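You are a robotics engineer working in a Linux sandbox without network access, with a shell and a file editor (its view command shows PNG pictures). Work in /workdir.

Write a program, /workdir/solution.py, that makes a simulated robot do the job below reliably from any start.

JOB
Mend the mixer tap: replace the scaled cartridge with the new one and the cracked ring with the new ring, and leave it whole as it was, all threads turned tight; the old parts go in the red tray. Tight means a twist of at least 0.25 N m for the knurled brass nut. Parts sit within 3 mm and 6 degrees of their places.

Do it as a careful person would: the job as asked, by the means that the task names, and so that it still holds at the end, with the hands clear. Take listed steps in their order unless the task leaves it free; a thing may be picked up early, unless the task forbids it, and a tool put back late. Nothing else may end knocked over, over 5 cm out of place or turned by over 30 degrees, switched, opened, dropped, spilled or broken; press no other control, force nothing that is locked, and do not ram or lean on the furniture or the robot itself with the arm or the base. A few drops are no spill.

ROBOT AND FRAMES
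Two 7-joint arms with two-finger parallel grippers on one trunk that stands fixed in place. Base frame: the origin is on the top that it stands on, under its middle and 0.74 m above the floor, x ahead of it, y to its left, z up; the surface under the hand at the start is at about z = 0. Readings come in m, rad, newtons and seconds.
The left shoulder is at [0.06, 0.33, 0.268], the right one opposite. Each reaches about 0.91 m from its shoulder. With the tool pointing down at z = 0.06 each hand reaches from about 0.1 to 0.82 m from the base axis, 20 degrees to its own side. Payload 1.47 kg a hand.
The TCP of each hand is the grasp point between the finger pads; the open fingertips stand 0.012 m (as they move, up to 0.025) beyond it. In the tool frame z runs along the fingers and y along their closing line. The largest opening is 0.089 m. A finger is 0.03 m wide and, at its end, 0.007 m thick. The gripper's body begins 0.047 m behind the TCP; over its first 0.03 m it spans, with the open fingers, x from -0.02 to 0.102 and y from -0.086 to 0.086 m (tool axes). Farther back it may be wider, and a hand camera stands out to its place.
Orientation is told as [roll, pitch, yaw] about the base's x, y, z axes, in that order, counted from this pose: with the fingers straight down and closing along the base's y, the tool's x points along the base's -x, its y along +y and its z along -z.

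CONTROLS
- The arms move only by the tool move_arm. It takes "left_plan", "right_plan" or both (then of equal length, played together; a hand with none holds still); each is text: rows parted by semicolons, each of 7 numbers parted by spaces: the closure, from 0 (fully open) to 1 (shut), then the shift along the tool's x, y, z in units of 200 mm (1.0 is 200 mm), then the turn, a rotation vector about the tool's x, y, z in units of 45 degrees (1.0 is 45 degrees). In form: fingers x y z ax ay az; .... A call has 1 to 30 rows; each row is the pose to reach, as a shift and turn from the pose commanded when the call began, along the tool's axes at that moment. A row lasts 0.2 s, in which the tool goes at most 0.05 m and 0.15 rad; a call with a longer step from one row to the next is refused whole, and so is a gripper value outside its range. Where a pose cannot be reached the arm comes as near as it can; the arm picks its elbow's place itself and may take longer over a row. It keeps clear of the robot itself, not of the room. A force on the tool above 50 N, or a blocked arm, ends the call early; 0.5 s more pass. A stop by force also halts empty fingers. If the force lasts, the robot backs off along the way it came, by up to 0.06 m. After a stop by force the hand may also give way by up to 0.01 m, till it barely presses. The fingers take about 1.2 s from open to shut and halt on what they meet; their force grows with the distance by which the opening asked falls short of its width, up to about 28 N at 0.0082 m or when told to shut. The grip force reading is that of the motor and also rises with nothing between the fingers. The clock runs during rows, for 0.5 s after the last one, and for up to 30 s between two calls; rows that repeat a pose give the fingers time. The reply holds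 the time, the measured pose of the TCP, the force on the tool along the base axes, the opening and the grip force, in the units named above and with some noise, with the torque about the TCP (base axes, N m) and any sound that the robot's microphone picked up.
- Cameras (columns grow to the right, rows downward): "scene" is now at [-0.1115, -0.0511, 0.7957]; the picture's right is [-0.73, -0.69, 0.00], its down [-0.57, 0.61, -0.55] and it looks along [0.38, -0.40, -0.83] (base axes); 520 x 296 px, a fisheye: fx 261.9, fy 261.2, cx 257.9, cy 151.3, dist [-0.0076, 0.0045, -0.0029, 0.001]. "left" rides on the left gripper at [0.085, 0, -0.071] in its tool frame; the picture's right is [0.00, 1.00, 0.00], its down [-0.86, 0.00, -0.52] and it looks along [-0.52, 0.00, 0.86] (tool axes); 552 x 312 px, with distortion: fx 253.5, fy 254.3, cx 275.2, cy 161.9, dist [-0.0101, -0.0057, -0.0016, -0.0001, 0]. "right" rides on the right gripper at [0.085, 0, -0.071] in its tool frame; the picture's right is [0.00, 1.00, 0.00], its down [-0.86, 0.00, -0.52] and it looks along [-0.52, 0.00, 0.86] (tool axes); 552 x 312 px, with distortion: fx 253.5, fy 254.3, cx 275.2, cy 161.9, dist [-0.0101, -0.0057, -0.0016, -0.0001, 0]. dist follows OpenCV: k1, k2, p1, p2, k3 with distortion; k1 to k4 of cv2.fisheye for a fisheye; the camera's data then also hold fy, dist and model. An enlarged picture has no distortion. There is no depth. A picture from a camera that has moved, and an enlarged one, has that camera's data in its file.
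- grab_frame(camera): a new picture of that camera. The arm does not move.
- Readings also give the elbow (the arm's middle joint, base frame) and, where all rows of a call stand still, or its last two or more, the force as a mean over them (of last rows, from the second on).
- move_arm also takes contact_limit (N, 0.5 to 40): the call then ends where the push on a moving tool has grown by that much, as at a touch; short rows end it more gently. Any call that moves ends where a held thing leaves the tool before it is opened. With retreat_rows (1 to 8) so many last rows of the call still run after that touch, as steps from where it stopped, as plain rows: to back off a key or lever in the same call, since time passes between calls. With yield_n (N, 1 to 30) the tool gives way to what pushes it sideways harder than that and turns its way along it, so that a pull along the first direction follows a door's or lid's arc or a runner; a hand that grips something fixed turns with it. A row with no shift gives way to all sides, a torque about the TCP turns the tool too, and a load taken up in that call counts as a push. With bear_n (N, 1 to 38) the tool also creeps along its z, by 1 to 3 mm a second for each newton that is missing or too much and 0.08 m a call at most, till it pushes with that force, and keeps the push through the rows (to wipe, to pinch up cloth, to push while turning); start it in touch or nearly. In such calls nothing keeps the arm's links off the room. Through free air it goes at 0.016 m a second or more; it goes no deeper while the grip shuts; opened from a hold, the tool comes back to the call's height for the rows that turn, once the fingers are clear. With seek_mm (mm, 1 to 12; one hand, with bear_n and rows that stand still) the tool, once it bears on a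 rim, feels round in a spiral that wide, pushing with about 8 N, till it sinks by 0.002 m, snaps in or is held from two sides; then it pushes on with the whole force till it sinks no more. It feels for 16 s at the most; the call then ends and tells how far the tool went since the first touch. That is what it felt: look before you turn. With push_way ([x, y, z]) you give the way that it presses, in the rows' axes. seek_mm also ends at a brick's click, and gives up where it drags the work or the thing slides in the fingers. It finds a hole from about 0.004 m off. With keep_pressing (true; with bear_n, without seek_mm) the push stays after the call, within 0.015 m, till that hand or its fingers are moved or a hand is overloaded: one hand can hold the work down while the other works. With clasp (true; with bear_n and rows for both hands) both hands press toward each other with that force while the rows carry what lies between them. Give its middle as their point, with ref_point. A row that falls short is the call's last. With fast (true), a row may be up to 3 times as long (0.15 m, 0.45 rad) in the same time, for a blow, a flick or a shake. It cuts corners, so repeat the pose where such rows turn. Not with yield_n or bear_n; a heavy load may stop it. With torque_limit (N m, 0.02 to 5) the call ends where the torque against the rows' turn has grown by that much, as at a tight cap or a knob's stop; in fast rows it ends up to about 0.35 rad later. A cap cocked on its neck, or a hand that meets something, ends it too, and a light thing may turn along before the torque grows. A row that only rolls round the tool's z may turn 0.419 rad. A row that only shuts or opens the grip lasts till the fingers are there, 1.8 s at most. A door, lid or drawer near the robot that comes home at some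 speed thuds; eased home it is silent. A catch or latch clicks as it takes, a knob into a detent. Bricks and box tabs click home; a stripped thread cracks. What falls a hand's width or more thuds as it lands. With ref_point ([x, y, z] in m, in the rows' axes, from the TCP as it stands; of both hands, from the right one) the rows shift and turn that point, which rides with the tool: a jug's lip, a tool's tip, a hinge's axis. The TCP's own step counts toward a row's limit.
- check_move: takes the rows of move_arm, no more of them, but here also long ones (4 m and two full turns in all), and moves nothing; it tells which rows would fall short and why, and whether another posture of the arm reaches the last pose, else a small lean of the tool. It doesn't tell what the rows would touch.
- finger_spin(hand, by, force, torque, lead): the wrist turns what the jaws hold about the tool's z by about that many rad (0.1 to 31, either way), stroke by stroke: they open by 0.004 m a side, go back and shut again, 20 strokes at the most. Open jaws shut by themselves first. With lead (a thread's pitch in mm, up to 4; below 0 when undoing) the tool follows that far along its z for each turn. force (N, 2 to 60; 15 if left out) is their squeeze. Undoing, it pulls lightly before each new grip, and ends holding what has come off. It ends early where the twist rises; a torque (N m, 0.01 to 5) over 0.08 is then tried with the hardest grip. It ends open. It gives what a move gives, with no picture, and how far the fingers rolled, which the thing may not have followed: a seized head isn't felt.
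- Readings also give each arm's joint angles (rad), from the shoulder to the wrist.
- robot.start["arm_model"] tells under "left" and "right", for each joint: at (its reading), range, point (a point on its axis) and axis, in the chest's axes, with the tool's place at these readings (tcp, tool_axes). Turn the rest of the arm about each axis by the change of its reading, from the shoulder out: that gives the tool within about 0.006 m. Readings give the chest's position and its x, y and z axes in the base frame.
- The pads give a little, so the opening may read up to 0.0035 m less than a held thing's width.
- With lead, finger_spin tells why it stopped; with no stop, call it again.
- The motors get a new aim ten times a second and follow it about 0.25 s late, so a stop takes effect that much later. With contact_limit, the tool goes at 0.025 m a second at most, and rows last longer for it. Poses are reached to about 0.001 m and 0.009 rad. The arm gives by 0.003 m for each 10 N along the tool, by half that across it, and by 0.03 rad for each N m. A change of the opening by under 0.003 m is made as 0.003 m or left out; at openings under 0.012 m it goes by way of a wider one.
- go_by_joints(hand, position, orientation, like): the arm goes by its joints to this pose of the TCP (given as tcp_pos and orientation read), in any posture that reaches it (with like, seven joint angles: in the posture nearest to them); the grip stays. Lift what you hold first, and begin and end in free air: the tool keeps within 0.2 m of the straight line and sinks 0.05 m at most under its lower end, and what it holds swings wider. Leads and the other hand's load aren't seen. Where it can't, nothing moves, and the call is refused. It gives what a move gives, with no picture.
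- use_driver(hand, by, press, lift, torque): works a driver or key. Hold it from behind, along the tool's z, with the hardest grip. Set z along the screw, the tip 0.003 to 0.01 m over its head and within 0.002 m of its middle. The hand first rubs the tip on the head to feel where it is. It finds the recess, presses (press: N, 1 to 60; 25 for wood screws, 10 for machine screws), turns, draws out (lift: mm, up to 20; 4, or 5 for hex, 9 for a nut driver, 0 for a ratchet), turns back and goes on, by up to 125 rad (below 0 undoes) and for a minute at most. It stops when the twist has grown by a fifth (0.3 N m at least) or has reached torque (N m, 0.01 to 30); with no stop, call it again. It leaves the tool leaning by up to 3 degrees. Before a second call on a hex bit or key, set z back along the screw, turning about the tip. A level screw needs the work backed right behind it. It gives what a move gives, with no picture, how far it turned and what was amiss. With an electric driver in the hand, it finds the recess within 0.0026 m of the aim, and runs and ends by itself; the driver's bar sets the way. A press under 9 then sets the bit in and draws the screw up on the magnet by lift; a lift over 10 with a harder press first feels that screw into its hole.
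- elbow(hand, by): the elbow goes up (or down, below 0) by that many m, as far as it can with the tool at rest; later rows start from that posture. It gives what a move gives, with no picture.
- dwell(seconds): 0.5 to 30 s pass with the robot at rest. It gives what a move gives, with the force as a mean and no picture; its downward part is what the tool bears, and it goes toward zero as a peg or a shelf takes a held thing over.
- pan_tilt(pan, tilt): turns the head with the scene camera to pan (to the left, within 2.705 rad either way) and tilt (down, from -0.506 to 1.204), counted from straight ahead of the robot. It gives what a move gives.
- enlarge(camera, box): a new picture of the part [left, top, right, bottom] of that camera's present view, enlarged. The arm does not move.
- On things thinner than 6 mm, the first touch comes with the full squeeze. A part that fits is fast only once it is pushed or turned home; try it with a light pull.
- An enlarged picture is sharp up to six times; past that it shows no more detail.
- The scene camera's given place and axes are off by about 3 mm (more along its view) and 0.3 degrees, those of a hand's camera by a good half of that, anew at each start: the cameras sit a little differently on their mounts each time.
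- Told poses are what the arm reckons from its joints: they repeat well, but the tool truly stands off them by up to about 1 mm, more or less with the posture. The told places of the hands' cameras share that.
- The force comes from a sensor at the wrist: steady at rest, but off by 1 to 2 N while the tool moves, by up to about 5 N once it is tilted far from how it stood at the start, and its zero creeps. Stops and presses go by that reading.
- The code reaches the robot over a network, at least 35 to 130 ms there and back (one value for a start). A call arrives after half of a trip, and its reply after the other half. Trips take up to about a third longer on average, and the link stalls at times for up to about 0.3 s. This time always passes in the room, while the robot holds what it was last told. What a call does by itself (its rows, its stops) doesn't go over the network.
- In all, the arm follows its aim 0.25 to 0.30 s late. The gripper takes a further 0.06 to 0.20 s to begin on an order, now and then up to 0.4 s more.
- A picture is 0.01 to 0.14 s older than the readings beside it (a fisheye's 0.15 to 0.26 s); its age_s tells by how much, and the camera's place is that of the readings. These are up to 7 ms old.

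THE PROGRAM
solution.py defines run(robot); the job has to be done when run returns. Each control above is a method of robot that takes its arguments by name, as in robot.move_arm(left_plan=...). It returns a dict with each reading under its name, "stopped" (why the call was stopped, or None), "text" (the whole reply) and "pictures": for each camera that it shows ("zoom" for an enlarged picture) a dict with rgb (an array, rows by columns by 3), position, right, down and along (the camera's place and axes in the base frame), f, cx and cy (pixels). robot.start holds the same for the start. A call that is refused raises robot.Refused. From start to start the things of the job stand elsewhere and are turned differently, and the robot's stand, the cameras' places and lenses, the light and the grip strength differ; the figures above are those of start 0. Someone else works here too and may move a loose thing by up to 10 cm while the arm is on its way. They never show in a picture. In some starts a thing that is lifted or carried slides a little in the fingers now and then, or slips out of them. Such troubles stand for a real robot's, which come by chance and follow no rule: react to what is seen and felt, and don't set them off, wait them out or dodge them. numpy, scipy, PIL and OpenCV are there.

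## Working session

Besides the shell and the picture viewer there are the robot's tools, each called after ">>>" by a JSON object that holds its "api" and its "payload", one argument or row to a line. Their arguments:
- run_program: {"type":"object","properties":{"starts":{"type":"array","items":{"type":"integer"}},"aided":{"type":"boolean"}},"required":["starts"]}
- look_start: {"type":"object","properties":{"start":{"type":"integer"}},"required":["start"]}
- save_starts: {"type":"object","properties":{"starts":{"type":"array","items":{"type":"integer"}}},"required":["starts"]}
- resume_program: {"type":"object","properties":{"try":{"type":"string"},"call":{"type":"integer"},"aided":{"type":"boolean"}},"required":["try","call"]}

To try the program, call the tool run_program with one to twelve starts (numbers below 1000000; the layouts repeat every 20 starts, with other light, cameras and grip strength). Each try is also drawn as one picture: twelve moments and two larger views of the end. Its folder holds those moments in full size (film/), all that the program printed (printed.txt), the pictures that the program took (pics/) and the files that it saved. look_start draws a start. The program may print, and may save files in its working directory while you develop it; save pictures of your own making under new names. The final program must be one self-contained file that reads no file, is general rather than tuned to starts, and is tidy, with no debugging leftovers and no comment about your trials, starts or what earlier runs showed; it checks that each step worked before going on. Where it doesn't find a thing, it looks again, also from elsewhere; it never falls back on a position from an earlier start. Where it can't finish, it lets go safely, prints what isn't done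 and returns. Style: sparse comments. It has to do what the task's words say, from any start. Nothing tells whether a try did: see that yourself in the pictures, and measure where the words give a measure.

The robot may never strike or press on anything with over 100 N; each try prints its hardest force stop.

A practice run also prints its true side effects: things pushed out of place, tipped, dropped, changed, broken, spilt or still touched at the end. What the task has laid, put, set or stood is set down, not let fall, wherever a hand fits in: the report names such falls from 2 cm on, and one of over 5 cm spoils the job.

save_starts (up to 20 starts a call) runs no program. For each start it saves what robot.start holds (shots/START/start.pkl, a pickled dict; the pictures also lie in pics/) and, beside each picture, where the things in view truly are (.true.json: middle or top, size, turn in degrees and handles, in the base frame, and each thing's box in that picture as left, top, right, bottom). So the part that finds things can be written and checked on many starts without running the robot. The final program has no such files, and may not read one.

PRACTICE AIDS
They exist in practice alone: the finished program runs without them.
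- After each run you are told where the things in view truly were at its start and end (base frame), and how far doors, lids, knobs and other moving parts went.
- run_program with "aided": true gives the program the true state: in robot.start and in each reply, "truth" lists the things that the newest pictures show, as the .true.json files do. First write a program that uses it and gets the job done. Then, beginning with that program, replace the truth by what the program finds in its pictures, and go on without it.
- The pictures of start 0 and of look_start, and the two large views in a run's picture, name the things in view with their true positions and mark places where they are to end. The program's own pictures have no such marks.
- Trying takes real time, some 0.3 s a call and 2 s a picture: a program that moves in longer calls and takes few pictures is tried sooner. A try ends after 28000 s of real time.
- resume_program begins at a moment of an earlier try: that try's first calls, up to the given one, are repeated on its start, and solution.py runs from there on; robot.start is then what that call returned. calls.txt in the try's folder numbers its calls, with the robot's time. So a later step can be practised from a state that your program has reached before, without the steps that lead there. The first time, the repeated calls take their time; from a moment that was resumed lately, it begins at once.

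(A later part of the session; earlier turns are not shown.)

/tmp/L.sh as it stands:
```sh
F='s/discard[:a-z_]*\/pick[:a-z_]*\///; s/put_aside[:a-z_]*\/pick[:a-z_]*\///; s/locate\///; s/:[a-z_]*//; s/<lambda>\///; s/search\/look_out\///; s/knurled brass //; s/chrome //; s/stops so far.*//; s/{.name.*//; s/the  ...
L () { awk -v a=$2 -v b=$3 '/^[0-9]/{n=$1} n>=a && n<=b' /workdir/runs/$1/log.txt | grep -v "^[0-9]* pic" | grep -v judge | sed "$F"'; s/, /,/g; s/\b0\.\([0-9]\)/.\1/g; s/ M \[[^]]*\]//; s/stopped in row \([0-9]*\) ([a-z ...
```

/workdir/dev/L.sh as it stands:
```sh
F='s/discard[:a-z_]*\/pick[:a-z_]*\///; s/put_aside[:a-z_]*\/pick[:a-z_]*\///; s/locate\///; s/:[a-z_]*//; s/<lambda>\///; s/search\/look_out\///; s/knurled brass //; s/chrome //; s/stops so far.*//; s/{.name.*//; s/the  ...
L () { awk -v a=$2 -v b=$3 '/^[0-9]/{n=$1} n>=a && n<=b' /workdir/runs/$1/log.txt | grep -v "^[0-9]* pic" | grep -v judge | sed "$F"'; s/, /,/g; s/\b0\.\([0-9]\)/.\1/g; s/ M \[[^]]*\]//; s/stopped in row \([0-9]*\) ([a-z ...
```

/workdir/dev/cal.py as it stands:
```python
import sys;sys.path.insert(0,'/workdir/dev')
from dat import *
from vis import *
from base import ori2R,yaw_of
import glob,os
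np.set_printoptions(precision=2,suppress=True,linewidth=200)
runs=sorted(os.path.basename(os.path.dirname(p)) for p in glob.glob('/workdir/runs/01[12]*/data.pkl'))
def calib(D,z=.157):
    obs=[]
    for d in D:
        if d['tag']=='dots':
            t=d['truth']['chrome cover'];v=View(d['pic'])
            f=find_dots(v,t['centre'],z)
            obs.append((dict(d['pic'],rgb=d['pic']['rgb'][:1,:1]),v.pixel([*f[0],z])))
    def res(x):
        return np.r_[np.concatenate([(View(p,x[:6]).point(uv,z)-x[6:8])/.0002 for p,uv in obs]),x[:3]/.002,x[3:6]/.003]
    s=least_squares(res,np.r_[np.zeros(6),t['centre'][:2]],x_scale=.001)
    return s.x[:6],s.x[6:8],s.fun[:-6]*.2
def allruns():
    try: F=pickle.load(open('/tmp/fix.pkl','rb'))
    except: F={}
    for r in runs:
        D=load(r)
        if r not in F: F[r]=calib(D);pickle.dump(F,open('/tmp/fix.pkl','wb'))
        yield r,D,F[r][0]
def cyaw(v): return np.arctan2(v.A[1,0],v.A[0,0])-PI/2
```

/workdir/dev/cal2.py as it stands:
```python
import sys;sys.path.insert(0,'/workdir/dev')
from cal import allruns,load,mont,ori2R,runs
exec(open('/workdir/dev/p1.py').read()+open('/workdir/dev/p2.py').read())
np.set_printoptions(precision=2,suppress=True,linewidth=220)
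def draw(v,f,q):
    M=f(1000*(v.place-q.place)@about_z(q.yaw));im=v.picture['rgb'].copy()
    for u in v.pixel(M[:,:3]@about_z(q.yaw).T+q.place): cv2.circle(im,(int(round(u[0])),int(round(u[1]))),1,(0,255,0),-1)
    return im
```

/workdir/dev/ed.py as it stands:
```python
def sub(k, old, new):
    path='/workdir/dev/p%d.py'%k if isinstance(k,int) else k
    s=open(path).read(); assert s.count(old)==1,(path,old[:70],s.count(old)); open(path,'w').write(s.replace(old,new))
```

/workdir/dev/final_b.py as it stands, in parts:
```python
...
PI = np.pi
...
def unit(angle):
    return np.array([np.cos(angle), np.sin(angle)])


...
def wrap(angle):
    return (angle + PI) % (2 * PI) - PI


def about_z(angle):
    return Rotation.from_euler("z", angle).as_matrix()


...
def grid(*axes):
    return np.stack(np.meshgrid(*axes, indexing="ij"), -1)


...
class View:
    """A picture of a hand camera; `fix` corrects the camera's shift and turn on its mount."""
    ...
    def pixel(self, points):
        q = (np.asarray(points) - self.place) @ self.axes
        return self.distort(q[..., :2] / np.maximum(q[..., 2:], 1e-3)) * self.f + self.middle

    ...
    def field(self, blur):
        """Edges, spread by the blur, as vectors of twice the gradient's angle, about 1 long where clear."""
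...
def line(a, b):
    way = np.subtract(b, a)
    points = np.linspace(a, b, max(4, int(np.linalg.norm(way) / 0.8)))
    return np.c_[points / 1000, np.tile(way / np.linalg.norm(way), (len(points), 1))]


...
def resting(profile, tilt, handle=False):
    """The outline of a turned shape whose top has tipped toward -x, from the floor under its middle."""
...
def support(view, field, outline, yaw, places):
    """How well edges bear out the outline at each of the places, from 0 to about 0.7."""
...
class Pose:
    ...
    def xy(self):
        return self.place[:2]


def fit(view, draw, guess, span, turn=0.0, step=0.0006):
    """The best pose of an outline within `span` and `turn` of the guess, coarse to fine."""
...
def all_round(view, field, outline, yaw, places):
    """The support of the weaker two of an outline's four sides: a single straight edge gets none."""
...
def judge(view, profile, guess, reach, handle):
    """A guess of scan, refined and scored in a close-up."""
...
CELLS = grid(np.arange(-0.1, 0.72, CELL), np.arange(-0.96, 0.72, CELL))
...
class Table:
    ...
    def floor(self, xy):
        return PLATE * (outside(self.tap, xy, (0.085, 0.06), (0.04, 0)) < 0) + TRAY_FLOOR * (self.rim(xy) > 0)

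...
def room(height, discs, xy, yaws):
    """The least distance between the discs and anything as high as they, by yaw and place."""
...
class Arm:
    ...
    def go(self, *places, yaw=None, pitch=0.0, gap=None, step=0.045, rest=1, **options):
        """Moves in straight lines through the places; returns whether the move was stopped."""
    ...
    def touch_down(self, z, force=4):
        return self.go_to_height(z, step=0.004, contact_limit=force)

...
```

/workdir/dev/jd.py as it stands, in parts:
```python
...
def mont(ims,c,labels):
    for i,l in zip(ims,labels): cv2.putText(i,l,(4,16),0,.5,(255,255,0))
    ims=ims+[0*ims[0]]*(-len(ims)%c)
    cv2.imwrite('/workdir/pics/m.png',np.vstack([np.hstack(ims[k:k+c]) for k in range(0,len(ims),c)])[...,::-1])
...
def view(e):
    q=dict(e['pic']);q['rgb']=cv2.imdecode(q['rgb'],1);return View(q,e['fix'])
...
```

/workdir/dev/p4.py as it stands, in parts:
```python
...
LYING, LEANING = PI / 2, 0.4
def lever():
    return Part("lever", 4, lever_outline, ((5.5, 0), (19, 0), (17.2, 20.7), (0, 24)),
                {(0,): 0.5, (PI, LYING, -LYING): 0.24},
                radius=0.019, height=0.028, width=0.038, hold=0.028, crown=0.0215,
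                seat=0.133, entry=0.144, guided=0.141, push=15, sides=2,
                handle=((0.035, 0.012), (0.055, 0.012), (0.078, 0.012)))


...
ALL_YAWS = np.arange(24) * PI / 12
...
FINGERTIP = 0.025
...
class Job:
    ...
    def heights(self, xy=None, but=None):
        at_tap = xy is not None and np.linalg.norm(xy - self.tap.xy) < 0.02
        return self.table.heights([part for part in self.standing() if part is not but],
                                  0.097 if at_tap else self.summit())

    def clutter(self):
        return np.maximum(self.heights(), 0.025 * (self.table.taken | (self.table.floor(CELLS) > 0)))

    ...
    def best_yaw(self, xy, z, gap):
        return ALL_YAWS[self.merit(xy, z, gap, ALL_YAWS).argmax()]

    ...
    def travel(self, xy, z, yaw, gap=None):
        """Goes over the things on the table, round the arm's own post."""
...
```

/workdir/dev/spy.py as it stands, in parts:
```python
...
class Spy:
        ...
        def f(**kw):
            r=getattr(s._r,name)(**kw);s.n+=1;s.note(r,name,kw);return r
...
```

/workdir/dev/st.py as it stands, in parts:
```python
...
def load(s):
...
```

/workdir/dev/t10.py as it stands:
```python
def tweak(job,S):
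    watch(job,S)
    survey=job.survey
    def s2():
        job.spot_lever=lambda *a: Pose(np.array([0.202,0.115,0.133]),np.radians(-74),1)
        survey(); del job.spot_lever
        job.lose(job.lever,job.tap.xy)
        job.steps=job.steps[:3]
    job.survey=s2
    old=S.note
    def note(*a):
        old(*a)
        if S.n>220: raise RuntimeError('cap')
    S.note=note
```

```bash
cd /workdir; cat > dev/lev.py <<'EOF'
import sys;sys.path.insert(0,'/workdir/dev')
from cal2 import *
import glob,os,pickle,collections
exec(open('/workdir/dev/p3.py').read()+open('/workdir/dev/p4.py').read())
try: S=pickle.load(open('/tmp/lev.pkl','rb'))
except:
  S=[]
  for r in sorted(glob.glob('/workdir/runs/0[34]*/data.pkl')):
    r=os.path.basename(os.path.dirname(r))
    if int(r[:3])<33: continue
    for i,d in enumerate(load(r)):
        j=d.get('judge'); t=d['truth'].get('chrome lever')
        if j and 'lever' in d['tag'] and t:
            head=np.array(t['centre'][:2])-0.035*unit(np.radians(t['yaw']))
            ok=np.linalg.norm(j[1][:2]-head)<0.006 and abs(abs(np.degrees(j[3]))-t['tilt'])<20 and abs(wrap(j[2]+abs(j[3])-np.radians(t['yaw'])))<0.2
            S.append(dict(r=r,i=i,pic=dict(d['pic'],rgb=cv2.imencode('.png',d['pic']['rgb'])[1]),fix=d['fix'],j=j,ok=bool(ok),near=np.linalg.norm(j[1][:2]-head)<0.03,t=t))
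  pickle.dump(S,open('/tmp/lev.pkl','wb'))
def V(s): return View(dict(s['pic'],rgb=cv2.imdecode(s['pic']['rgb'],1)),s['fix'])
def crop(v,f,p,sz=300):
    M=f(1000*(v.place-p.place)@about_z(p.yaw)); U=v.pixel(M[:,:3]@about_z(p.yaw).T+p.place)
    c=v.pixel(p.place+[0,0,.015]); h=0.035*v.f[0]/np.linalg.norm(v.place-p.place); k=sz/2/h
    im=cv2.warpAffine(v.picture['rgb'],np.array([[k,0,sz/2-k*c[0]],[0,k,sz/2-k*c[1]]]),(sz,sz),flags=cv2.INTER_CUBIC)
    for u in ((U-c)*k+sz/2)[::2]:
        if 0<=min(u) and max(u)<sz-1: im[int(round(u[1])),int(round(u[0]))]=(0,255,0)
    return im
if __name__=='__main__':
    print(sorted(collections.Counter((s['ok'],round(s['j'][3],2)) for s in S).items()), collections.Counter(s['t']['tilt'] for s in S if s['ok']))
    T=[s for s in S if s['ok']]; T=sorted(T,key=lambda s:abs(s['j'][3]))[::len(T)//16+1]
    mont([crop(V(s),resting(lever().profile,s['j'][3],True),Pose(s['j'][1],s['j'][2])) for s in T],4,labels=['%s %.1f %.2f'%(s['r'],s['j'][3],s['j'][4]) for s in T])
EOF
python3 dev/lev.py
```

```text
[((False, -1.57), 237), ((False, 1.57), 246), ((False, 3.14), 261), ((True, -1.57), 45), ((True, 1.57), 32), ((True, 3.14), 42)] Counter({90: 77, 177: 36, 180: 2, 169: 2, 171: 2})
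```

View /workdir/pics/m.png

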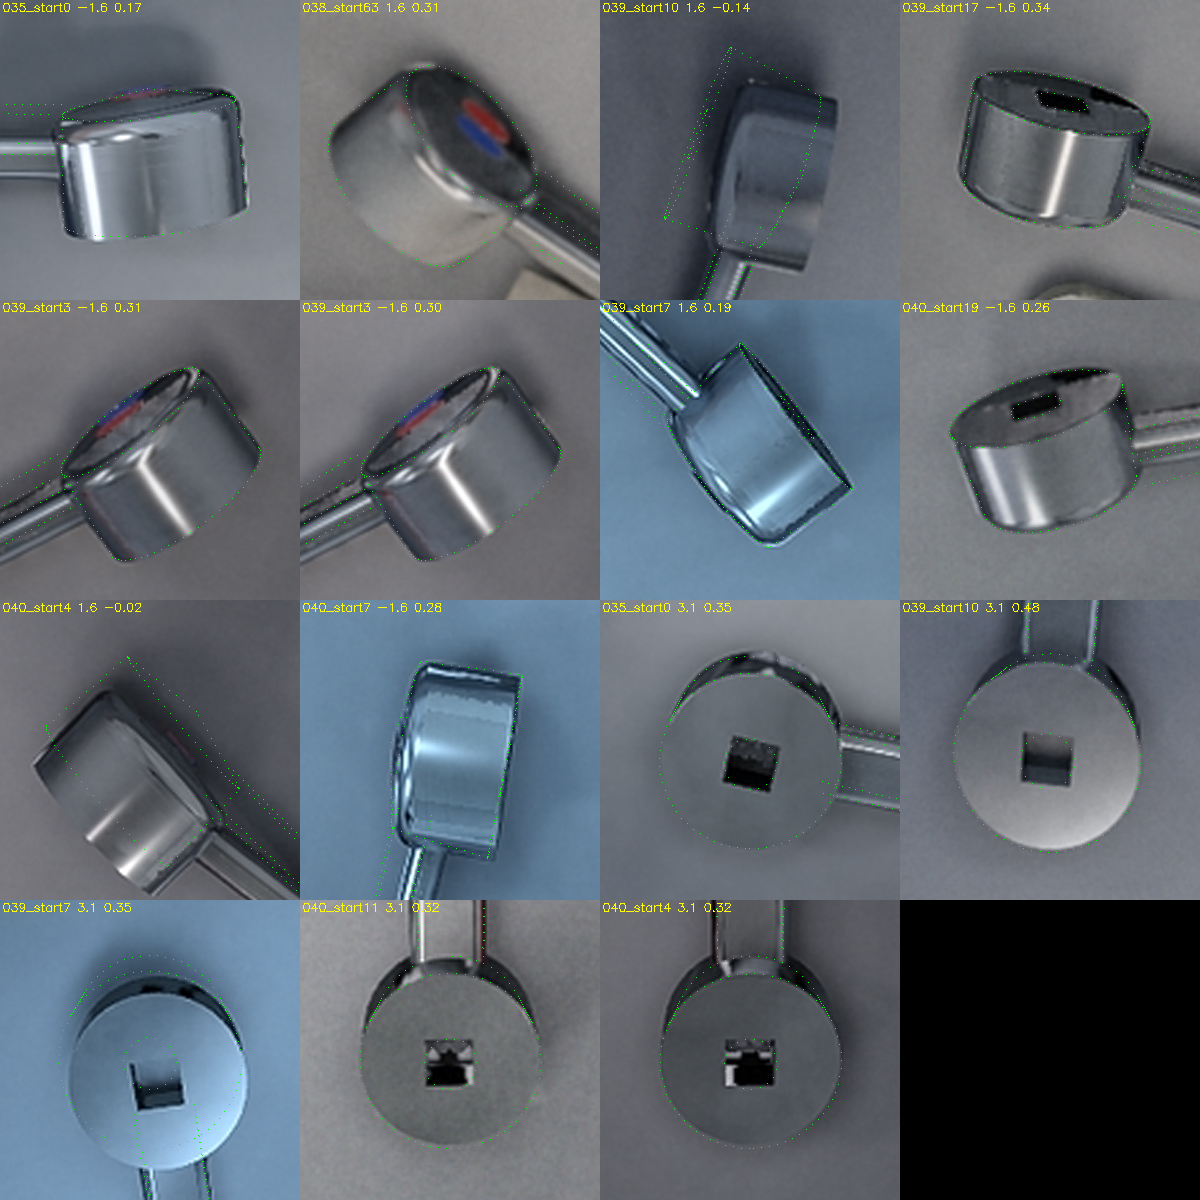

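```bash
cd /workdir; cat > dev/lev2.py <<'EOF'
from lev import *
T=[s for s in S if s['ok'] and s['j'][4]>0.14]
T=[s for s in T if not any(o is not s and o['r']==s['r'] and abs(o['i']-s['i'])<7 and np.allclose(o['pic']['position'],s['pic']['position'],atol=.003) and o['j'][4]>s['j'][4] for o in T)]
print(collections.Counter(round(s['j'][3],2) for s in T))
for s in T: s['v']=V(s); s['F']=s['v'].field(1.2); s['p']=Pose(s['j'][1],s['j'][2],0,s['j'][3])
D=grid([-.0004,0,.0004],[-.0004,0,.0004],[0]).reshape(-1,3)
def refit(prof):
    for s in T:
        p=s['p']; s['p']=fit(s['v'],resting(prof,p.tilt),p,(.002,.002,0),0.12*(p.tilt<3))
def score(prof,full=False):
    o=collections.defaultdict(list)
    for s in T:
        p=s['p']; o[p.tilt>3].append(all_round(s['v'],s['F'],resting(prof,p.tilt)(1000*(s['v'].place-p.place)@about_z(p.yaw)),p.yaw,p.place+D).max())
    return [np.percentile(o[k],[10,50]) for k in (0,1)] if full else np.mean([np.mean(v) for v in o.values()])
prof=[list(map(float,p)) for p in (lever().profile if sys.argv[1]=='a' else ((5.5,0),(19,0),(18,18),(15.5,21.5),(0,23.5)))]
refit(prof); print(prof,score(prof,1))
for it in range(3):
  best=score(prof)
  for i in range(len(prof)):
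    for c in (0,1):
        if prof[i][c]==0: continue
        for d in (0.3,-0.3):
            while True:
                prof[i][c]=round(prof[i][c]+d,2); s=score(prof)
                if s>best+0.0005: best=s
                else: prof[i][c]=round(prof[i][c]-d,2); break
  refit(prof); print(prof,score(prof,1))
pickle.dump([(s['r'],s['i'],s['p'].place,s['p'].yaw,s['p'].tilt) for s in T],open('/tmp/levp%s.pkl'%sys.argv[1],'wb'))
EOF
cd dev; python3 lev2.py a > /tmp/a.txt & python3 lev2.py b > /tmp/b.txt; wait; cat /tmp/a.txt /tmp/b.txt
```

```text
Counter({3.14: 42, -1.57: 42, 1.57: 25})
[[5.5, 0.0], [19.0, 0.0], [17.2, 20.7], [0.0, 24.0]] [array([0.2, 0.3]), array([0.26, 0.33])]
[[5.5, 0.0], [19.0, 0.0], [17.5, 20.7], [0.0, 24.3]] [array([0.2, 0.3]), array([0.28, 0.33])]
[[5.5, 0.0], [19.0, 0.0], [17.5, 20.7], [0.0, 24.3]] [array([0.2, 0.3]), array([0.28, 0.33])]
[[5.5, 0.0], [19.0, 0.0], [17.5, 20.7], [0.0, 24.3]] [array([0.2, 0.3]), array([0.28, 0.33])]
Counter({3.14: 42, -1.57: 42, 1.57: 25})
[[5.5, 0.0], [19.0, 0.0], [18.0, 18.0], [15.5, 21.5], [0.0, 23.5]] [array([0.16, 0.24]), array([0.27, 0.33])]
[[5.5, 0.0], [19.0, 0.0], [18.3, 19.5], [15.5, 21.5], [0.0, 23.5]] [array([0.17, 0.26]), array([0.28, 0.34])]
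[[5.5, 0.0], [19.0, 0.0], [18.0, 20.1], [15.5, 21.2], [0.0, 23.5]] [array([0.19, 0.28]), array([0.29, 0.34])]
[[5.5, 0.0], [19.0, 0.0], [18.0, 20.1], [15.5, 21.5], [0.0, 23.5]] [array([0.18, 0.28]), array([0.29, 0.34])]
```

```bash
cd /workdir; cat > dev/lev3.py <<'EOF'
from lev import *
P={(r,i):(p,y,t) for r,i,p,y,t in pickle.load(open('/tmp/levpa.pkl','rb'))}
T=[s for s in S if (s['r'],s['i']) in P]
for s in T: p,y,t=P[s['r'],s['i']]; s['v']=V(s); s['F']=s['v'].field(1.5); s['p']=Pose(p,y,0,t)
def bar(tilt,L,sw):
    R=Rotation.from_euler("y", -tilt).as_matrix(); r,half=19,12.15
    shift = [0, 0, r * abs(np.sin(tilt)) + half * abs(np.cos(tilt))] - half * R[:, 2]
    swung = about_z(PI / 2 * abs(np.sin(tilt)) + sw * np.sin(tilt))
    rows=np.vstack([line(swung @ a, swung @ b)[::2] for a,b in L])
    return np.c_[rows[:, :3] @ R.T + shift / 1000, rows[:, 3:] @ R.T]
Y=[s for s in T if s['p'].tilt<3]
for x in (26,45,65,82):
  for up in (1,-1):
    zs=np.arange(8,32,1.)
    m=[np.mean([support(s['v'],s['F'],bar(s['p'].tilt,[([x-6,-7*up*np.sign(s['p'].tilt),z-.6],[x+6,-7*up*np.sign(s['p'].tilt),z+.6])],0.16),s['p'].yaw,s['p'].place[None])[0] for s in Y]) for z in zs]
    print(x,up,' '.join('%d:%02d'%(z,100*v) for z,v in zip(zs,m)))
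print([round(np.degrees(wrap(s['p'].yaw+PI/2-np.radians(s['t']['yaw'])))) for s in Y])
print(bar(PI/2,[([50,-7,10],[60,-7,10])],0.16)[0],bar(PI/2,[([50,7,10],[60,7,10])],0.16)[0])
EOF
cd dev; python3 lev3.py
```

```text
26 1 8:21 9:24 10:37 11:54 12:63 13:63 14:55 15:46 16:51 17:59 18:66 19:67 20:49 21:36 22:33 23:33 24:34 25:35 26:35 27:32 28:26 29:20 30:15 31:11
26 -1 8:08 9:14 10:17 11:24 12:29 13:33 14:33 15:35 16:35 17:37 18:38 19:37 20:33 21:32 22:34 23:40 24:43 25:38 26:28 27:20 28:14 29:10 30:08 31:07
45 1 8:32 9:35 10:36 11:36 12:39 13:47 14:58 15:64 16:62 17:55 18:54 19:59 20:64 21:69 22:59 23:45 24:42 25:44 26:42 27:41 28:40 29:33 30:24 31:17
45 -1 8:32 9:38 10:42 11:46 12:48 13:53 14:60 15:62 16:62 17:61 18:57 19:57 20:61 21:63 22:58 23:54 24:53 25:55 26:52 27:43 28:31 29:21 30:15 31:11
65 1 8:19 9:25 10:34 11:41 12:42 13:38 14:37 15:40 16:51 17:59 18:61 19:57 20:51 21:50 22:57 23:64 24:63 25:53 26:49 27:48 28:46 29:45 30:44 31:38
65 -1 8:22 9:24 10:29 11:35 12:42 13:47 14:47 15:47 16:50 17:57 18:61 19:57 20:53 21:53 22:58 23:62 24:63 25:61 26:59 27:59 28:56 29:48 30:37 31:25
82 1 8:05 9:08 10:09 11:12 12:16 13:21 14:24 15:25 16:29 17:32 18:39 19:46 20:51 21:49 22:42 23:39 24:43 25:47 26:48 27:41 28:35 29:28 30:22 31:19
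82 -1 8:14 9:16 10:19 11:22 12:25 13:31 14:39 15:43 16:45 17:48 18:50 19:54 20:60 21:57 22:49 23:49 24:56 25:59 26:58 27:58 28:53 29:49 30:44 31:37
[0, 0, -1, -1, 1, 1, 0, 0, -1, 1, 0, -1, 0, 2, 0, 1, 0, 2, 0, -1, 0, 0, -2, 0, -1, 0, -1, -1, -1, 0, -1, 0, -1, 0, -1, -1, -1, 0, 2, 0, 0, 1, 0, 0, 0, 0, 0, 0, 1, 4, 0, -1, 0, -3, -1, 1, 0, 1, 4, 0, -1, -2, 0, 0, 0, 0, 1]
[ 0.    0.05  0.02 -0.    0.99 -0.16] [ 0.    0.05  0.   -0.    0.99 -0.16]
```

```bash
cd /workdir; python3 - <<'EOF'
import sys; sys.path.insert(0,'dev')
from ed import sub
sub(1,'swung @ [89, y, z + 5]) for y in (-7, 7) for z in (14, 21.5) if handle]','swung @ [89, y, z + 9.4]) for y in (-7, 7) for z in (11.4, 17.5) if handle]')
sub(4,'(17.2, 20.7), (0, 24))','(17.5, 20.7), (0, 24.3))')
EOF
cat > dev/lev4.py <<'EOF'
from lev import *
T=[s for s in S if s['near'] or s['j'][4]>0.08][int(sys.argv[1])::2]
prof=lever().profile; O=[]
for s in T:
    v=V(s); j=s['j']; g=Pose(j[1],j[2],0,j[3]); F=v.field(1.2)
    def ar(p): return all_round(v,F,resting(prof,p.tilt)(1000*(v.place-p.place)@about_z(p.yaw)),p.yaw,p.place[None])[0]
    a=fit(v,resting(prof,g.tilt,True),g,(.005,.005,0),PI,step=.0015)
    b=fit(v,resting(prof,g.tilt),a,(.002,.002,0),0.12*(g.tilt<3))
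    t=s['t']; head=np.array(t['centre'][:2])-0.035*unit(np.radians(t['yaw']))
    ok=np.linalg.norm(b.xy-head)<0.007 and abs(abs(np.degrees(j[3]))-t['tilt'])<20 and abs(wrap(b.yaw+abs(j[3])-np.radians(t['yaw'])))<0.2
    O.append(dict(r=s['r'],i=s['i'],cam=tuple(np.round(v.place,2)),tilt=j[3],ok=bool(ok),near=s['near'],old=j[4],a=ar(a),b=ar(b),whole=a.score,xy=b.xy))
pickle.dump(O,open('/tmp/lev4%s.pkl'%sys.argv[1],'wb'))
EOF
cd dev; python3 lev4.py 0 & python3 lev4.py 1; wait; cat > /tmp/r4.py <<'EOF'
import pickle,numpy as np,collections
np.set_printoptions(precision=2,suppress=True)
O=sum([pickle.load(open('/tmp/lev4%d.pkl'%k,'rb')) for k in (0,1)],[])
for o in O: o['c']=(o['b']+o['whole'])/2
for o in O:
    if o['ok'] and any(p is not o and p['ok'] and p['r']==o['r'] and p['cam']==o['cam'] and abs(p['i']-o['i'])<8 and p['tilt']!=o['tilt'] and p['c']>o['c'] for p in O): o['twin']=True
for k in ('old','a','b','whole','c'):
    g=lambda f,q:np.percentile([o[k] for o in O if f(o)],q)
    print(k,'lying',g(lambda o:o['ok'] and 'twin' not in o and o['tilt']<3,[0,10,50]),'inv',g(lambda o:o['ok'] and o['tilt']>3,[0,10,50]),'twin',g(lambda o:'twin' in o,[50,90,100]),'near',g(lambda o:o['near'] and not o['ok'],[50,90,100]),'far',g(lambda o:not o['near'],[50,90,97,100]))
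for o in sorted(O,key=lambda o:o['i']):
    if o['r'][:3]=='044' and o['near']: print(o['i'],round(o['tilt'],1),o['ok'],np.array([o[k] for k in('old','a','b','whole')]),o['xy']*1e3)
EOF
python3 /tmp/r4.py
```

```text
old lying [-0.22  0.08  0.25] inv [0.01 0.25 0.35] twin [0.11 0.2  0.27] near [0.05 0.19 0.33] far [0.14 0.32 0.41 0.45]
a lying [-0.16  0.03  0.27] inv [0.17 0.28 0.32] twin [-0.03  0.12  0.2 ] near [0.03 0.13 0.21] far [0.09 0.21 0.28 0.35]
b lying [-0.17  0.14  0.28] inv [0.21 0.28 0.33] twin [0.18 0.28 0.34] near [0.06 0.16 0.33] far [0.1  0.23 0.29 0.35]
whole lying [0.2  0.26 0.32] inv [0.19 0.28 0.33] twin [0.24 0.27 0.34] near [0.21 0.26 0.32] far [0.12 0.17 0.19 0.27]
c lying [0.04 0.21 0.3 ] inv [0.24 0.29 0.33] twin [0.21 0.27 0.29] near [0.14 0.19 0.31] far [0.11 0.17 0.21 0.28]
54 3.1 False [-0.02  0.02  0.03  0.13] [88.53 33.42]
56 1.6 False [0.05 0.02 0.02 0.16] [104.44  39.9 ]
59 -1.6 False [-0.03 -0.01  0.02  0.15] [103.73  40.57]
71 1.6 False [0.03 0.02 0.15 0.26] [96.14 31.34]
74 -1.6 True [0.16 0.15 0.16 0.32] [103.35  31.21]
109 3.1 False [0.05 0.05 0.05 0.15] [80.83 27.51]
```

```bash
cd /workdir; cat >> /tmp/r4.py <<'EOF'
print()
for wa,wb in ((.5,0),(.33,0),(.25,0),(0,.33),(.2,.2)):
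    k='d'
    for o in O: o['d']=wa*o['a']+wb*o['b']+(1-wa-wb)*o['whole']
    g=lambda f,q:np.percentile([o[k] for o in O if f(o)],q)
    print(wa,wb,'lying',g(lambda o:o['ok'] and 'twin' not in o and o['tilt']<3 and o['b']>.1,[0,10,50]),'inv',g(lambda o:o['ok'] and o['tilt']>3,[0,10,50]),'twin',g(lambda o:'twin' in o,[50,90,100]),'near',g(lambda o:o['near'] and not o['ok'],[50,90,100]),'far',g(lambda o:not o['near'],[50,90,97,100]))
F=sorted([o for o in O if not o['ok']],key=lambda o:-(o['a']+2*o['whole']))[:12]
pickle.dump([(o['r'],o['i'],o['a'],o['whole']) for o in F],open('/tmp/F.pkl','wb'))
EOF
python3 /tmp/r4.py | tail -5; cd dev; python3 - <<'EOF'
from lev import *
F=pickle.load(open('/tmp/F.pkl','rb')); I={(s['r'],s['i']):s for s in S}
T=[I[f[:2]] for f in F]
mont([crop(V(s),resting(lever().profile,s['j'][3],True),Pose(s['j'][1],s['j'][2])) for s in T],4,labels=['%s %.1f a%.2f w%.2f'%(s['r'],s['j'][3],*f[2:]) for s,f in zip(T,F)])
EOF
```

```text
0.5 0 lying [0.06 0.22 0.29] inv [0.2  0.27 0.33] twin [0.11 0.18 0.27] near [0.11 0.18 0.26] far [0.11 0.17 0.2  0.28]
0.33 0 lying [0.13 0.24 0.3 ] inv [0.21 0.27 0.33] twin [0.15 0.2  0.29] near [0.15 0.2  0.28] far [0.11 0.16 0.19 0.25]
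0.25 0 lying [0.16 0.25 0.31] inv [0.21 0.27 0.34] twin [0.17 0.21 0.31] near [0.16 0.22 0.29] far [0.11 0.16 0.19 0.24]
0 0.33 lying [0.2  0.26 0.31] inv [0.22 0.29 0.33] twin [0.22 0.26 0.29] near [0.16 0.21 0.3 ] far [0.11 0.16 0.2  0.25]
0.2 0.2 lying [0.15 0.25 0.3 ] inv [0.23 0.27 0.33] twin [0.17 0.22 0.28] near [0.14 0.2  0.27] far [0.11 0.16 0.19 0.26]
```

View /workdir/pics/m.png

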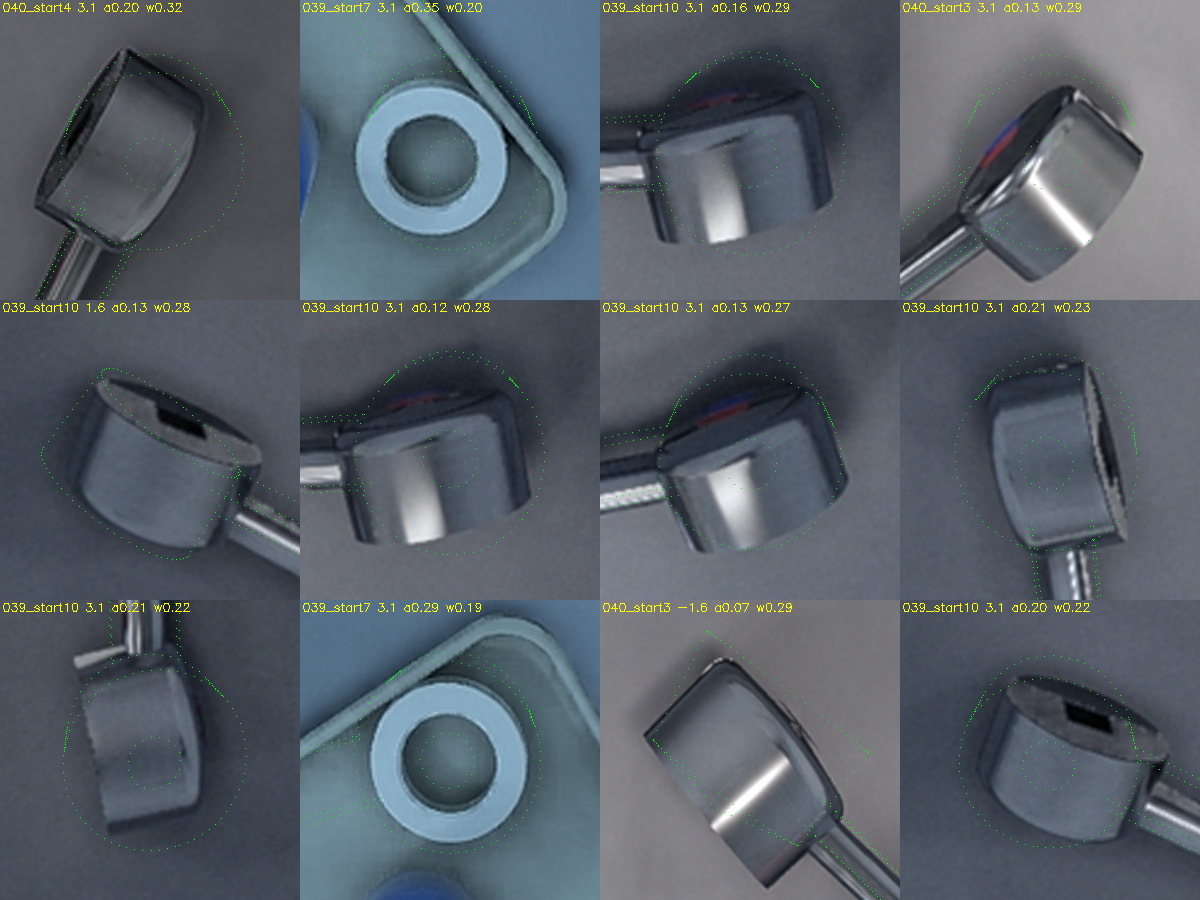

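```bash
cd /workdir; python3 - <<'EOF'
import sys; sys.path.insert(0,'dev')
from ed import sub
sub(2,'''    pose.score = all_round(view, view.field(1.2), outline, pose.yaw, pose.place[None])[0]
''','''    score = all_round(view, view.field(1.2), outline, pose.yaw, pose.place[None])[0]
    pose.score = (score + 2 * pose.score) / 3 if handle else score
''')
sub(4,'''        pose = judge(view, part.profile, guess, reach, bool(part.handle)) if view else Pose(guess.place)
        if part is self.lever and room(self.clutter(), [(0, 0, part.radius, 0)], pose.xy[None], [0]) > 0:
            pose.score += 0.1   # its edges are faint, but nothing on the bare table looks like it
        return pose
''','''        return judge(view, part.profile, guess, reach, bool(part.handle)) if view else Pose(guess.place)
''')
sub(4,'''    def clutter(self):
        return np.maximum(self.heights(), 0.025 * (self.table.taken | (self.table.floor(CELLS) > 0)))

''','')
sub(4,'''        merit = np.minimum(room(self.clutter(), discs, places, yaws), 0.022)
''','''        clutter = np.maximum(self.heights(), 0.025 * (table.taken | (table.floor(CELLS) > 0)))
        merit = np.minimum(room(clutter, discs, places, yaws), 0.022)
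''')
sub(4,'(PI, LYING, -LYING): 0.24}','(PI, LYING, -LYING): 0.22}')
EOF
dev/mk dev/dropper.py dev/t10.py
```

```text
(no output)
```

>>> {"api": "resume_program", "payload": {
  "try": "042_start81",
  "call": 79,
  "aided": true
}}

```text
start 81: the program ran to its end; ended at 480 s after 218 calls; force stops 0; side effects: none; picture: runs/045_start81/film.png
truly, at the start (base frame, m): mixer tap body middle [0.219, 0.055, 0.054], turned -74.0 degrees; new cartridge middle [0.279, 0.34, 0.037], turned -82.0 degrees; new ring middle [0.291, 0.271, 0.008], turned -82.0 degrees; chrome cover middle [0.202, 0.114, 0.113], turned -74.0 degrees; chrome lever middle [0.212, 0.08, 0.147], turned -74.0 degrees; scrap tray top [0.266, -0.251, 0.004], turned -85.0 degrees; leaflet middle [0.514, 0.026, 0.133], turned -82.0 degrees; red tray middle [0.266, -0.251, 0.013], turned -85.0 degrees; parts tray middle [0.286, 0.306, 0.006], turned -82.0 degrees
truly, at the end (base frame, m): mixer tap body middle [0.219, 0.064, 0.054], turned -76.0 degrees; new cartridge middle [0.279, 0.34, 0.037], turned -82.0 degrees; new ring middle [0.291, 0.271, 0.008], turned -82.0 degrees; knurled brass nut middle [0.204, 0.124, 0.111], turned -76.0 degrees; chrome cover middle [0.204, 0.124, 0.114], turned -72.0 degrees; chrome lever middle [0.326, -0.09, 0.014], turned -32.0 degrees; scaled cartridge middle [0.202, 0.124, 0.111], turned -76.0 degrees; cracked ring middle [0.204, 0.124, 0.116], turned -76.0 degrees; scrap tray top [0.266, -0.251, 0.004], turned -85.0 degrees; red towel middle [0.398, 0.691, 0.023], its own corners [[0.438, 0.72, 0.006], [0.444, 0.808, 0.015], [0.411, 0.677, 0.056], [0.32, 0.573, 0.001]], 20% lying open
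128   found lever in 72: rel[  52 -116] y-39 t-90 s0.30 | true rel[ 35 -84] y47 t90 z-1
141   found lever in 8: rel[  24 -126] y26 t0 s1.00 | true rel[ 18 -91] y26 t0 z0
154   found lever in 8: rel[  15 -112] y32 t0 s1.00 | true rel[  5 -77] y32 t0 z0
    seize 154 turn180 0.0 False gap0.06 False
172   found lever in 8: rel[ -14 -162] y29 t0 s1.00 | true rel[ -23 -127] y31 t0 z0
    seize 172 turn180 0.0 False gap0.04 True
194   found lever in 7: rel[-352  159] y-29 t0 s1.00 | true rel[-327  183] y-30 t0 z0
finished
real 397 sim 480.4 calls 216
```

```bash
cd /workdir; . dev/L.sh; L 045_start81 128 186 175 | grep -v "fit \|find_dots\|TRUTH \(knurled\|scaled\|cracked\|cover\)" | sed 's/put_aside\/pick\///'
```

```text
 128 found lever in 72 rel[ 52 -116] y-39 t-90 s0.30 | true rel[ 35 -84] y47 t90 z-1
129 315.3 topple/travel l [.1902,.0104,.2004] [-.002,-.003,.88] F [-.1,-.5,.1] g .0104 2
130 317.1 topple/travel l [.1301,.012,.0963] [-.002,.001,.881] F [-.3,-.3,.3] g .0 23
131 319.8 topple l cl [.1305,.0113,.0555] [.0,.0,.881] F [-.2,-.2,.3] g .0 22
132 324.0 topple l cl [.0915,.043,.0648] [.0,.0,.88] F [-.1,-.2,-.1] g .0 23
 TRUTH lever [.119,.073,.014] 26.0 0 [.0,.028]
133 325.0 topple l [.0916,.0427,.1251] [-.002,.002,.881] F [-.3,-.2,-.3] g .0 22
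134 327.1 travel l [.1891,.0427,.2] [-.002,.0,.881] F [-.3,-.1,.2] g .0 23
135 330.3 travel l [.1903,.0324,.2004] [.002,-.003,1.981] F [-.2,-.1,.1] g .0888 0
136 331.5 travel l [.1899,.0326,.2352] [.002,-.002,1.981] F [-.4,.0,.0] g .0888 0
139 335.2 confirm/travel l [.1902,.0566,.2349] [.0,.0,-2.868] F [-.3,.1,-.2] g .0888 0
140 336.4 confirm/travel l [.1895,.0571,.2001] [-.002,.0,-2.866] F [-.3,.0,.1] g .0888 0
 141 found lever in 8 rel[ 24 -126] y26 t0 s1.00 | true rel[ 18 -91] y26 t0 z0
142 338.2 rescue/drag/travel l [.19,.0641,.1996] [-.002,.002,-3.14] F [-.1,-.2,.0] g .0212 1
143 340.2 rescue/drag/travel l [.091,.0639,.0931] [.0,.002,-3.141] F [-.2,-.2,.0] g .0 22
144 343.6 rescue/drag l cl [.0912,.0632,.0462] [.002,.002,-3.14] F [.1,.2,.7] g .0 22 CONTACT14
145 347.6 rescue/drag l {'bear_n': 4} [.1053,.0844,.0468] [-.01,.018,3.107] F [-6.4,-10.8,3.6] g .0 23
 TRUTH mixer tap body [.219,.058,.054] -75.0 0 [.0,.107]
 TRUTH nut [.203,.118,.111] -75.0 0 [.098,.124]
 TRUTH lever [.13,.085,.015] 27.0 1 [.0,.029]
146 348.7 rescue/drag l [.1073,.0908,.1036] [.002,.002,-3.14] F [-.3,-.2,-.2] g .0 22 heard: pop
 TRUTH mixer tap body [.219,.064,.054] -76.0 0 [.0,.107]
 TRUTH nut [.204,.124,.111] -76.0 0 [.098,.124]
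 TRUTH lever [.129,.089,.015] 32.0 0 [.0,.029]
147 350.1 travel l [.1927,.0924,.1973] [.002,-.002,-3.14] F [-.4,.0,.0] g .0 22
148 352.5 travel l [.1918,.06,.1979] [.005,-.002,2.026] F [-.1,-.2,-.1] g .0888 0
149 353.6 travel l [.1911,.0596,.234] [.005,.0,2.02] F [-.3,-.2,-.1] g .0888 0
152 357.3 confirm/travel l [.1908,.0697,.2343] [.005,-.002,-2.843] F [-.2,-.4,-.1] g .0888 0
153 358.4 confirm/travel l [.1899,.0702,.1993] [.005,-.002,-2.845] F [-.2,-.1,.3] g .0888 0
 154 found lever in 8 rel[ 15 -112] y32 t0 s1.00 | true rel[ 5 -77] y32 t0 z0
155 360.1 rescue/<genexpr>/seize/travel l [.1903,.07,.1994] [.0,-.004,-2.574] F [.0,-.3,.0] g .058 0
156 361.9 rescue/<genexpr>/seize/travel l [.0977,.0693,.2599] [.0,.005,-2.579] F [.0,.0,.1] g .058 0
157 362.9 rescue/<genexpr>/seize l [.0979,.0692,.2599] [.0,.004,-2.579] F [-.3,-.1,.2] g .058 0
158 371.6 rescue/<genexpr>/seize l cl [.0972,.0704,.0636] [.0,.009,-2.58] F [-1.0,-.4,.6] g .058 0 CONTACT21
 TRUTH lever [.073,.102,.014] 31.0 0 [.0,.028]
159 374.2 rescue/<genexpr>/seize l [.0982,.0706,.2605] [.0,-.002,-2.58] F [-.2,-.3,.1] g .058 0
160 375.2 rescue/<genexpr>/seize l [.0981,.0704,.2602] [-.002,.0,-2.58] F [-.2,-.3,.2] g .058 0
161 376.9 rescue/drag/travel l [.1915,.0733,.2603] [.003,-.007,-3.138] F [-.2,-.4,-.2] g .0 23
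162 379.0 rescue/drag/travel l [.0914,.0737,.0927] [-.005,.0,-3.14] F [-.2,-.4,.3] g .0 22
163 383.2 rescue/drag l cl [.0912,.0732,.0281] [-.005,.0,-3.14] F [-.2,-.3,.3] g .0 22
164 384.2 rescue/drag l [.0911,.0739,.0884] [.0,.002,-3.14] F [-.3,-.7,.5] g .0 22
165 386.6 travel l [.1897,.0737,.2002] [-.002,.0,-3.14] F [-.2,-.2,.3] g .0 23
166 389.7 travel l [.1909,.0694,.1991] [.004,.002,2.035] F [-.2,-.2,.3] g .0888 0
167 390.9 travel l [.1898,.0698,.2351] [.004,.002,2.035] F [-.3,-.4,.1] g .0888 0
170 394.6 confirm/travel l [.1902,.0836,.2347] [-.002,-.002,-2.828] F [-.2,-.6,.1] g .0888 0
171 395.8 confirm/travel l [.1902,.0835,.2001] [-.004,-.002,-2.829] F [-.3,-.3,.2] g .0888 0
 172 found lever in 8 rel[ -14 -162] y29 t0 s1.00 | true rel[ -23 -127] y31 t0 z0
173 397.4 rescue/<genexpr>/seize/travel l [.19,.1134,.2002] [.002,-.003,-2.62] F [-.1,-.6,.2] g .0396 0
174 399.1 rescue/<genexpr>/seize/travel l [.0943,.1135,.2598] [.002,.003,-2.62] F [-.2,-.5,.1] g .04 0
175 400.1 rescue/<genexpr>/seize l [.0943,.1135,.2597] [.0,.003,-2.62] F [.0,-.3,.3] g .04 0
176 410.3 rescue/<genexpr>/seize l cl [.0939,.1133,.0257] [.0,.003,-2.62] F [-.2,-.5,.2] g .04 0
177 411.6 rescue/<genexpr>/seize l [.0939,.1133,.0257] [.0,.003,-2.62] F [.1,-.6,.2] g .0156 28
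178 414.7 rescue l [.0944,.1136,.2598] [.0,.003,-2.618] F [.1,-.6,-.4] g .0156 28
 TRUTH lever [.074,.102,.248] 30.0 0 [.234,.262]
179 415.7 rescue l [.0941,.1134,.2597] [.0,.003,-2.62] F [-.1,-.5,-.5] g .0156 28
180 420.1 rescue/travel l [.3091,.4677,.2588] [.005,-.002,2.618] F [-.2,-.7,-.4] g .0156 28
 TRUTH lever [.288,.48,.247] -30.0 0 [.233,.262]
181 421.9 rescue/travel l elbow {'by': .3} [.3088,.4671,.2591] [.003,-.002,2.618] F [-.3,-.6,-.2] g .0156 28 left hand out of reach,approached as far as the arm can: row 1
182 423.1 rescue/travel l [.3079,.4684,.2596] [-.001,.004,2.62] F [-.1,-.4,-.6] g .0156 28
 TRUTH lever [.287,.481,.248] -30.0 0 [.234,.262]
183 425.1 rescue l [.3075,.4677,.1199] [-.001,.004,2.618] F [-.3,-.5,-.6] g .0156 28
 TRUTH lever [.287,.48,.108] -30.0 0 [.094,.122]
184 430.8 rescue l cl [.3082,.4679,.0257] [-.001,.002,2.62] F [-.3,-.4,1.1] g .0156 28 CONTACT26
 TRUTH lever [.287,.48,.014] -30.0 0 [.0,.028]
185 431.9 rescue l [.3082,.4679,.0256] [-.001,.002,2.62] F [-.4,-.3,.2] g .0396 0
186 434.9 rescue l [.3076,.468,.26] [-.003,.002,2.618] F [-.4,-.2,-.1] g .0396 0
```

```bash
cd /workdir; python3 - <<'EOF'
import sys; sys.path.insert(0,'dev')
from ed import sub
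sub(4,'''        xy, z = pose.xy + 0.008 * way, floor + part.height + FINGERTIP
        self.travel(xy, z + 0.04, self.best_yaw(xy, z, 0), 0)
''','''        xy, z = pose.xy + 0.008 * way, floor + part.crown + FINGERTIP
        merit = self.merit(xy, z, 0, ALL_YAWS) + self.merit(xy + 0.03 * way, z, 0, ALL_YAWS)
        self.travel(xy, z + 0.045, ALL_YAWS[merit.argmax()], 0)
''')
sub(4,'''        yaws = pose.yaw + ALL_YAWS[::6]
        merit = self.merit(start[:2], start[2], 0, yaws)
''','''        end, yaws = start + (part.height + 0.022) * way + [0, 0, 0.008], pose.yaw + ALL_YAWS[::6]
        merit = np.minimum(*[self.merit(place[:2], place[2], 0, yaws) for place in (start, (start + 2 * end) / 3)])
''')
sub(4,'''        blocked = arm.touch_down(start[2]) or arm.go(
            start + 0.015 * way, start + (part.height + 0.022) * way + [0, 0, 0.008], step=0.003, contact_limit=8)
''','''        blocked = arm.touch_down(start[2]) or arm.go(start + 0.015 * way, end, step=0.003, contact_limit=8)
''')
# keep topple's room test at its start only: the stroke has a contact limit
sub(4,'''np.minimum(*[self.merit(place[:2], place[2], 0, yaws) for place in (start, (start + 2 * end) / 3)])''','''self.merit(start[:2], start[2], 0, yaws)''')
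EOF
cat > solution.py <<'EOF'
def run(robot):
    print([l[:200] for l in robot.start['text'].split('\n') if not l.startswith(('right','chest','head'))])
EOF
python3 - <<'EOF'
import re
L=[l.split() for l in open('/workdir/runs/042_start81/calls.txt')]
run=[]
for l in L+[['0','0','s','x']]:
    if l[3]=='move_arm' or l[3]=='elbow': run.append(l)
    else:
        if len(run)>3: print([(r[0],r[1],r[3][0]) for r in run])
        run=[]
EOF
```

```text
[('1', '1.2', 'm'), ('2', '2.4', 'm'), ('3', '7.0', 'm'), ('4', '9.3', 'm')]
[('19', '27.3', 'm'), ('20', '31.1', 'm'), ('21', '32.9', 'e'), ('22', '34.9', 'm')]
[('66', '86.8', 'm'), ('67', '87.6', 'm'), ('68', '88.3', 'm'), ('69', '89.1', 'm'), ('70', '89.9', 'm'), ('71', '91.2', 'm'), ('72', '93.0', 'm'), ('73', '94.2', 'm'), ('74', '95.7', 'm'), ('75', '99.9', 'm'), ('76', '100.7', 'm'), ('77', '101.5', 'm'), ('78', '102.6', 'm'), ('79', '103.8', 'm')]
[('149', '256.8', 'm'), ('150', '258.6', 'm'), ('151', '261.4', 'm'), ('152', '264.2', 'm'), ('153', '265.2', 'm'), ('154', '267.0', 'm'), ('155', '271.2', 'm'), ('156', '272.2', 'm'), ('157', '273.7', 'm'), ('158', '275.3', 'm'), ('159', '276.5', 'm')]
[('402', '737.0', 'e'), ('403', '741.6', 'm'), ('404', '742.4', 'm'), ('405', '743.6', 'm')]
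```

>>> {"api": "resume_program", "payload": {
  "try": "042_start81",
  "call": 155
}}

```text
start 81: the program ran to its end; ended at 271 s after 0 calls; force stops 1, the hardest at 50 N; side effects: none; picture: runs/046_start81/film.png
truly, at the start (base frame, m): mixer tap body middle [0.219, 0.055, 0.054], turned -74.0 degrees; new cartridge middle [0.279, 0.34, 0.037], turned -82.0 degrees; new ring middle [0.291, 0.271, 0.008], turned -82.0 degrees; chrome cover middle [0.202, 0.114, 0.113], turned -74.0 degrees; chrome lever middle [0.212, 0.08, 0.147], turned -74.0 degrees; scrap tray top [0.266, -0.251, 0.004], turned -85.0 degrees; leaflet middle [0.514, 0.026, 0.133], turned -82.0 degrees; red tray middle [0.266, -0.251, 0.013], turned -85.0 degrees; parts tray middle [0.286, 0.306, 0.006], turned -82.0 degrees
truly, at the end (base frame, m): mixer tap body middle [0.218, 0.056, 0.054], turned -74.0 degrees; new cartridge middle [0.279, 0.34, 0.037], turned -82.0 degrees; new ring middle [0.291, 0.271, 0.008], turned -82.0 degrees; chrome cover middle [0.202, 0.115, 0.113], turned -74.0 degrees; chrome lever middle [0.122, 0.065, 0.022], turned 28.0 degrees; scaled cartridge middle [0.2, 0.115, 0.111], turned -74.0 degrees; scrap tray top [0.266, -0.251, 0.004], turned -85.0 degrees; red tray middle [0.266, -0.251, 0.013], turned -85.0 degrees; parts tray middle [0.286, 0.306, 0.006], turned -82.0 degrees; leaflet middle [0.514, 0.026, 0.133], turned -82.0 degrees
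['t: 271.2', 'left_tcp_pos: [0.1046, 0.0226, 0.0287]', 'left_orientation: [0.0, -0.002, 2.621]', 'left_contact_force: [-0.2, -0.2, 0.0]', 'left_moment: [0.01, -0.04, 0.01]', 'left_finger_gap: 0.0', 'left_finger_force: 0.1', 'left_joint angles: [0.738, -0.08, 0.719, 2.815, 0.143, 0.391, 0.803]', 'left_elbow: [0.049, 0.294, 0.563]', "left joints allow a turn about the tool's z of: [1.92, -2.967]", 'stops so far: 1, the hardest at 50 N']
```

>>> {"api": "resume_program", "payload": {
  "try": "042_start81",
  "call": 152
}}

```text
start 81: the program ran to its end; ended at 264 s after 0 calls; force stops 1, the hardest at 50 N; side effects: none; picture: runs/047_start81/film.png
truly, at the start (base frame, m): mixer tap body middle [0.219, 0.055, 0.054], turned -74.0 degrees; new cartridge middle [0.279, 0.34, 0.037], turned -82.0 degrees; new ring middle [0.291, 0.271, 0.008], turned -82.0 degrees; chrome cover middle [0.202, 0.114, 0.113], turned -74.0 degrees; chrome lever middle [0.212, 0.08, 0.147], turned -74.0 degrees; scrap tray top [0.266, -0.251, 0.004], turned -85.0 degrees; leaflet middle [0.514, 0.026, 0.133], turned -82.0 degrees; red tray middle [0.266, -0.251, 0.013], turned -85.0 degrees; parts tray middle [0.286, 0.306, 0.006], turned -82.0 degrees
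truly, at the end (base frame, m): mixer tap body middle [0.218, 0.056, 0.054], turned -74.0 degrees; new cartridge middle [0.279, 0.34, 0.037], turned -82.0 degrees; new ring middle [0.291, 0.271, 0.008], turned -82.0 degrees; chrome cover middle [0.202, 0.115, 0.113], turned -74.0 degrees; chrome lever middle [0.122, 0.065, 0.022], turned 28.0 degrees; scaled cartridge middle [0.2, 0.115, 0.111], turned -74.0 degrees; scrap tray top [0.266, -0.251, 0.004], turned -85.0 degrees; red tray middle [0.266, -0.251, 0.013], turned -85.0 degrees; parts tray middle [0.286, 0.306, 0.006], turned -82.0 degrees; leaflet middle [0.514, 0.026, 0.133], turned -82.0 degrees
['t: 264.2', 'left_tcp_pos: [0.105, 0.0281, 0.0597]', 'left_orientation: [0.007, 0.004, 2.461]', 'left_contact_force: [-0.3, -0.1, -0.1]', 'left_moment: [0.0, -0.05, 0.0]', 'left_finger_gap: 0.0004', 'left_finger_force: 0.4', 'left_joint angles: [0.859, -0.246, 0.62, 2.826, 0.29, 0.529, 0.532]', 'left_elbow: [0.017, 0.333, 0.563]', "left joints allow a turn about the tool's z of: [1.92, -3.142]", 'stops so far: 1, the hardest at 50 N', 'stopped in row 12 (left hand): the force on the tool passed its limit at 50 N (the readings are from after the stop); the commanded pose is now the measured one']
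```

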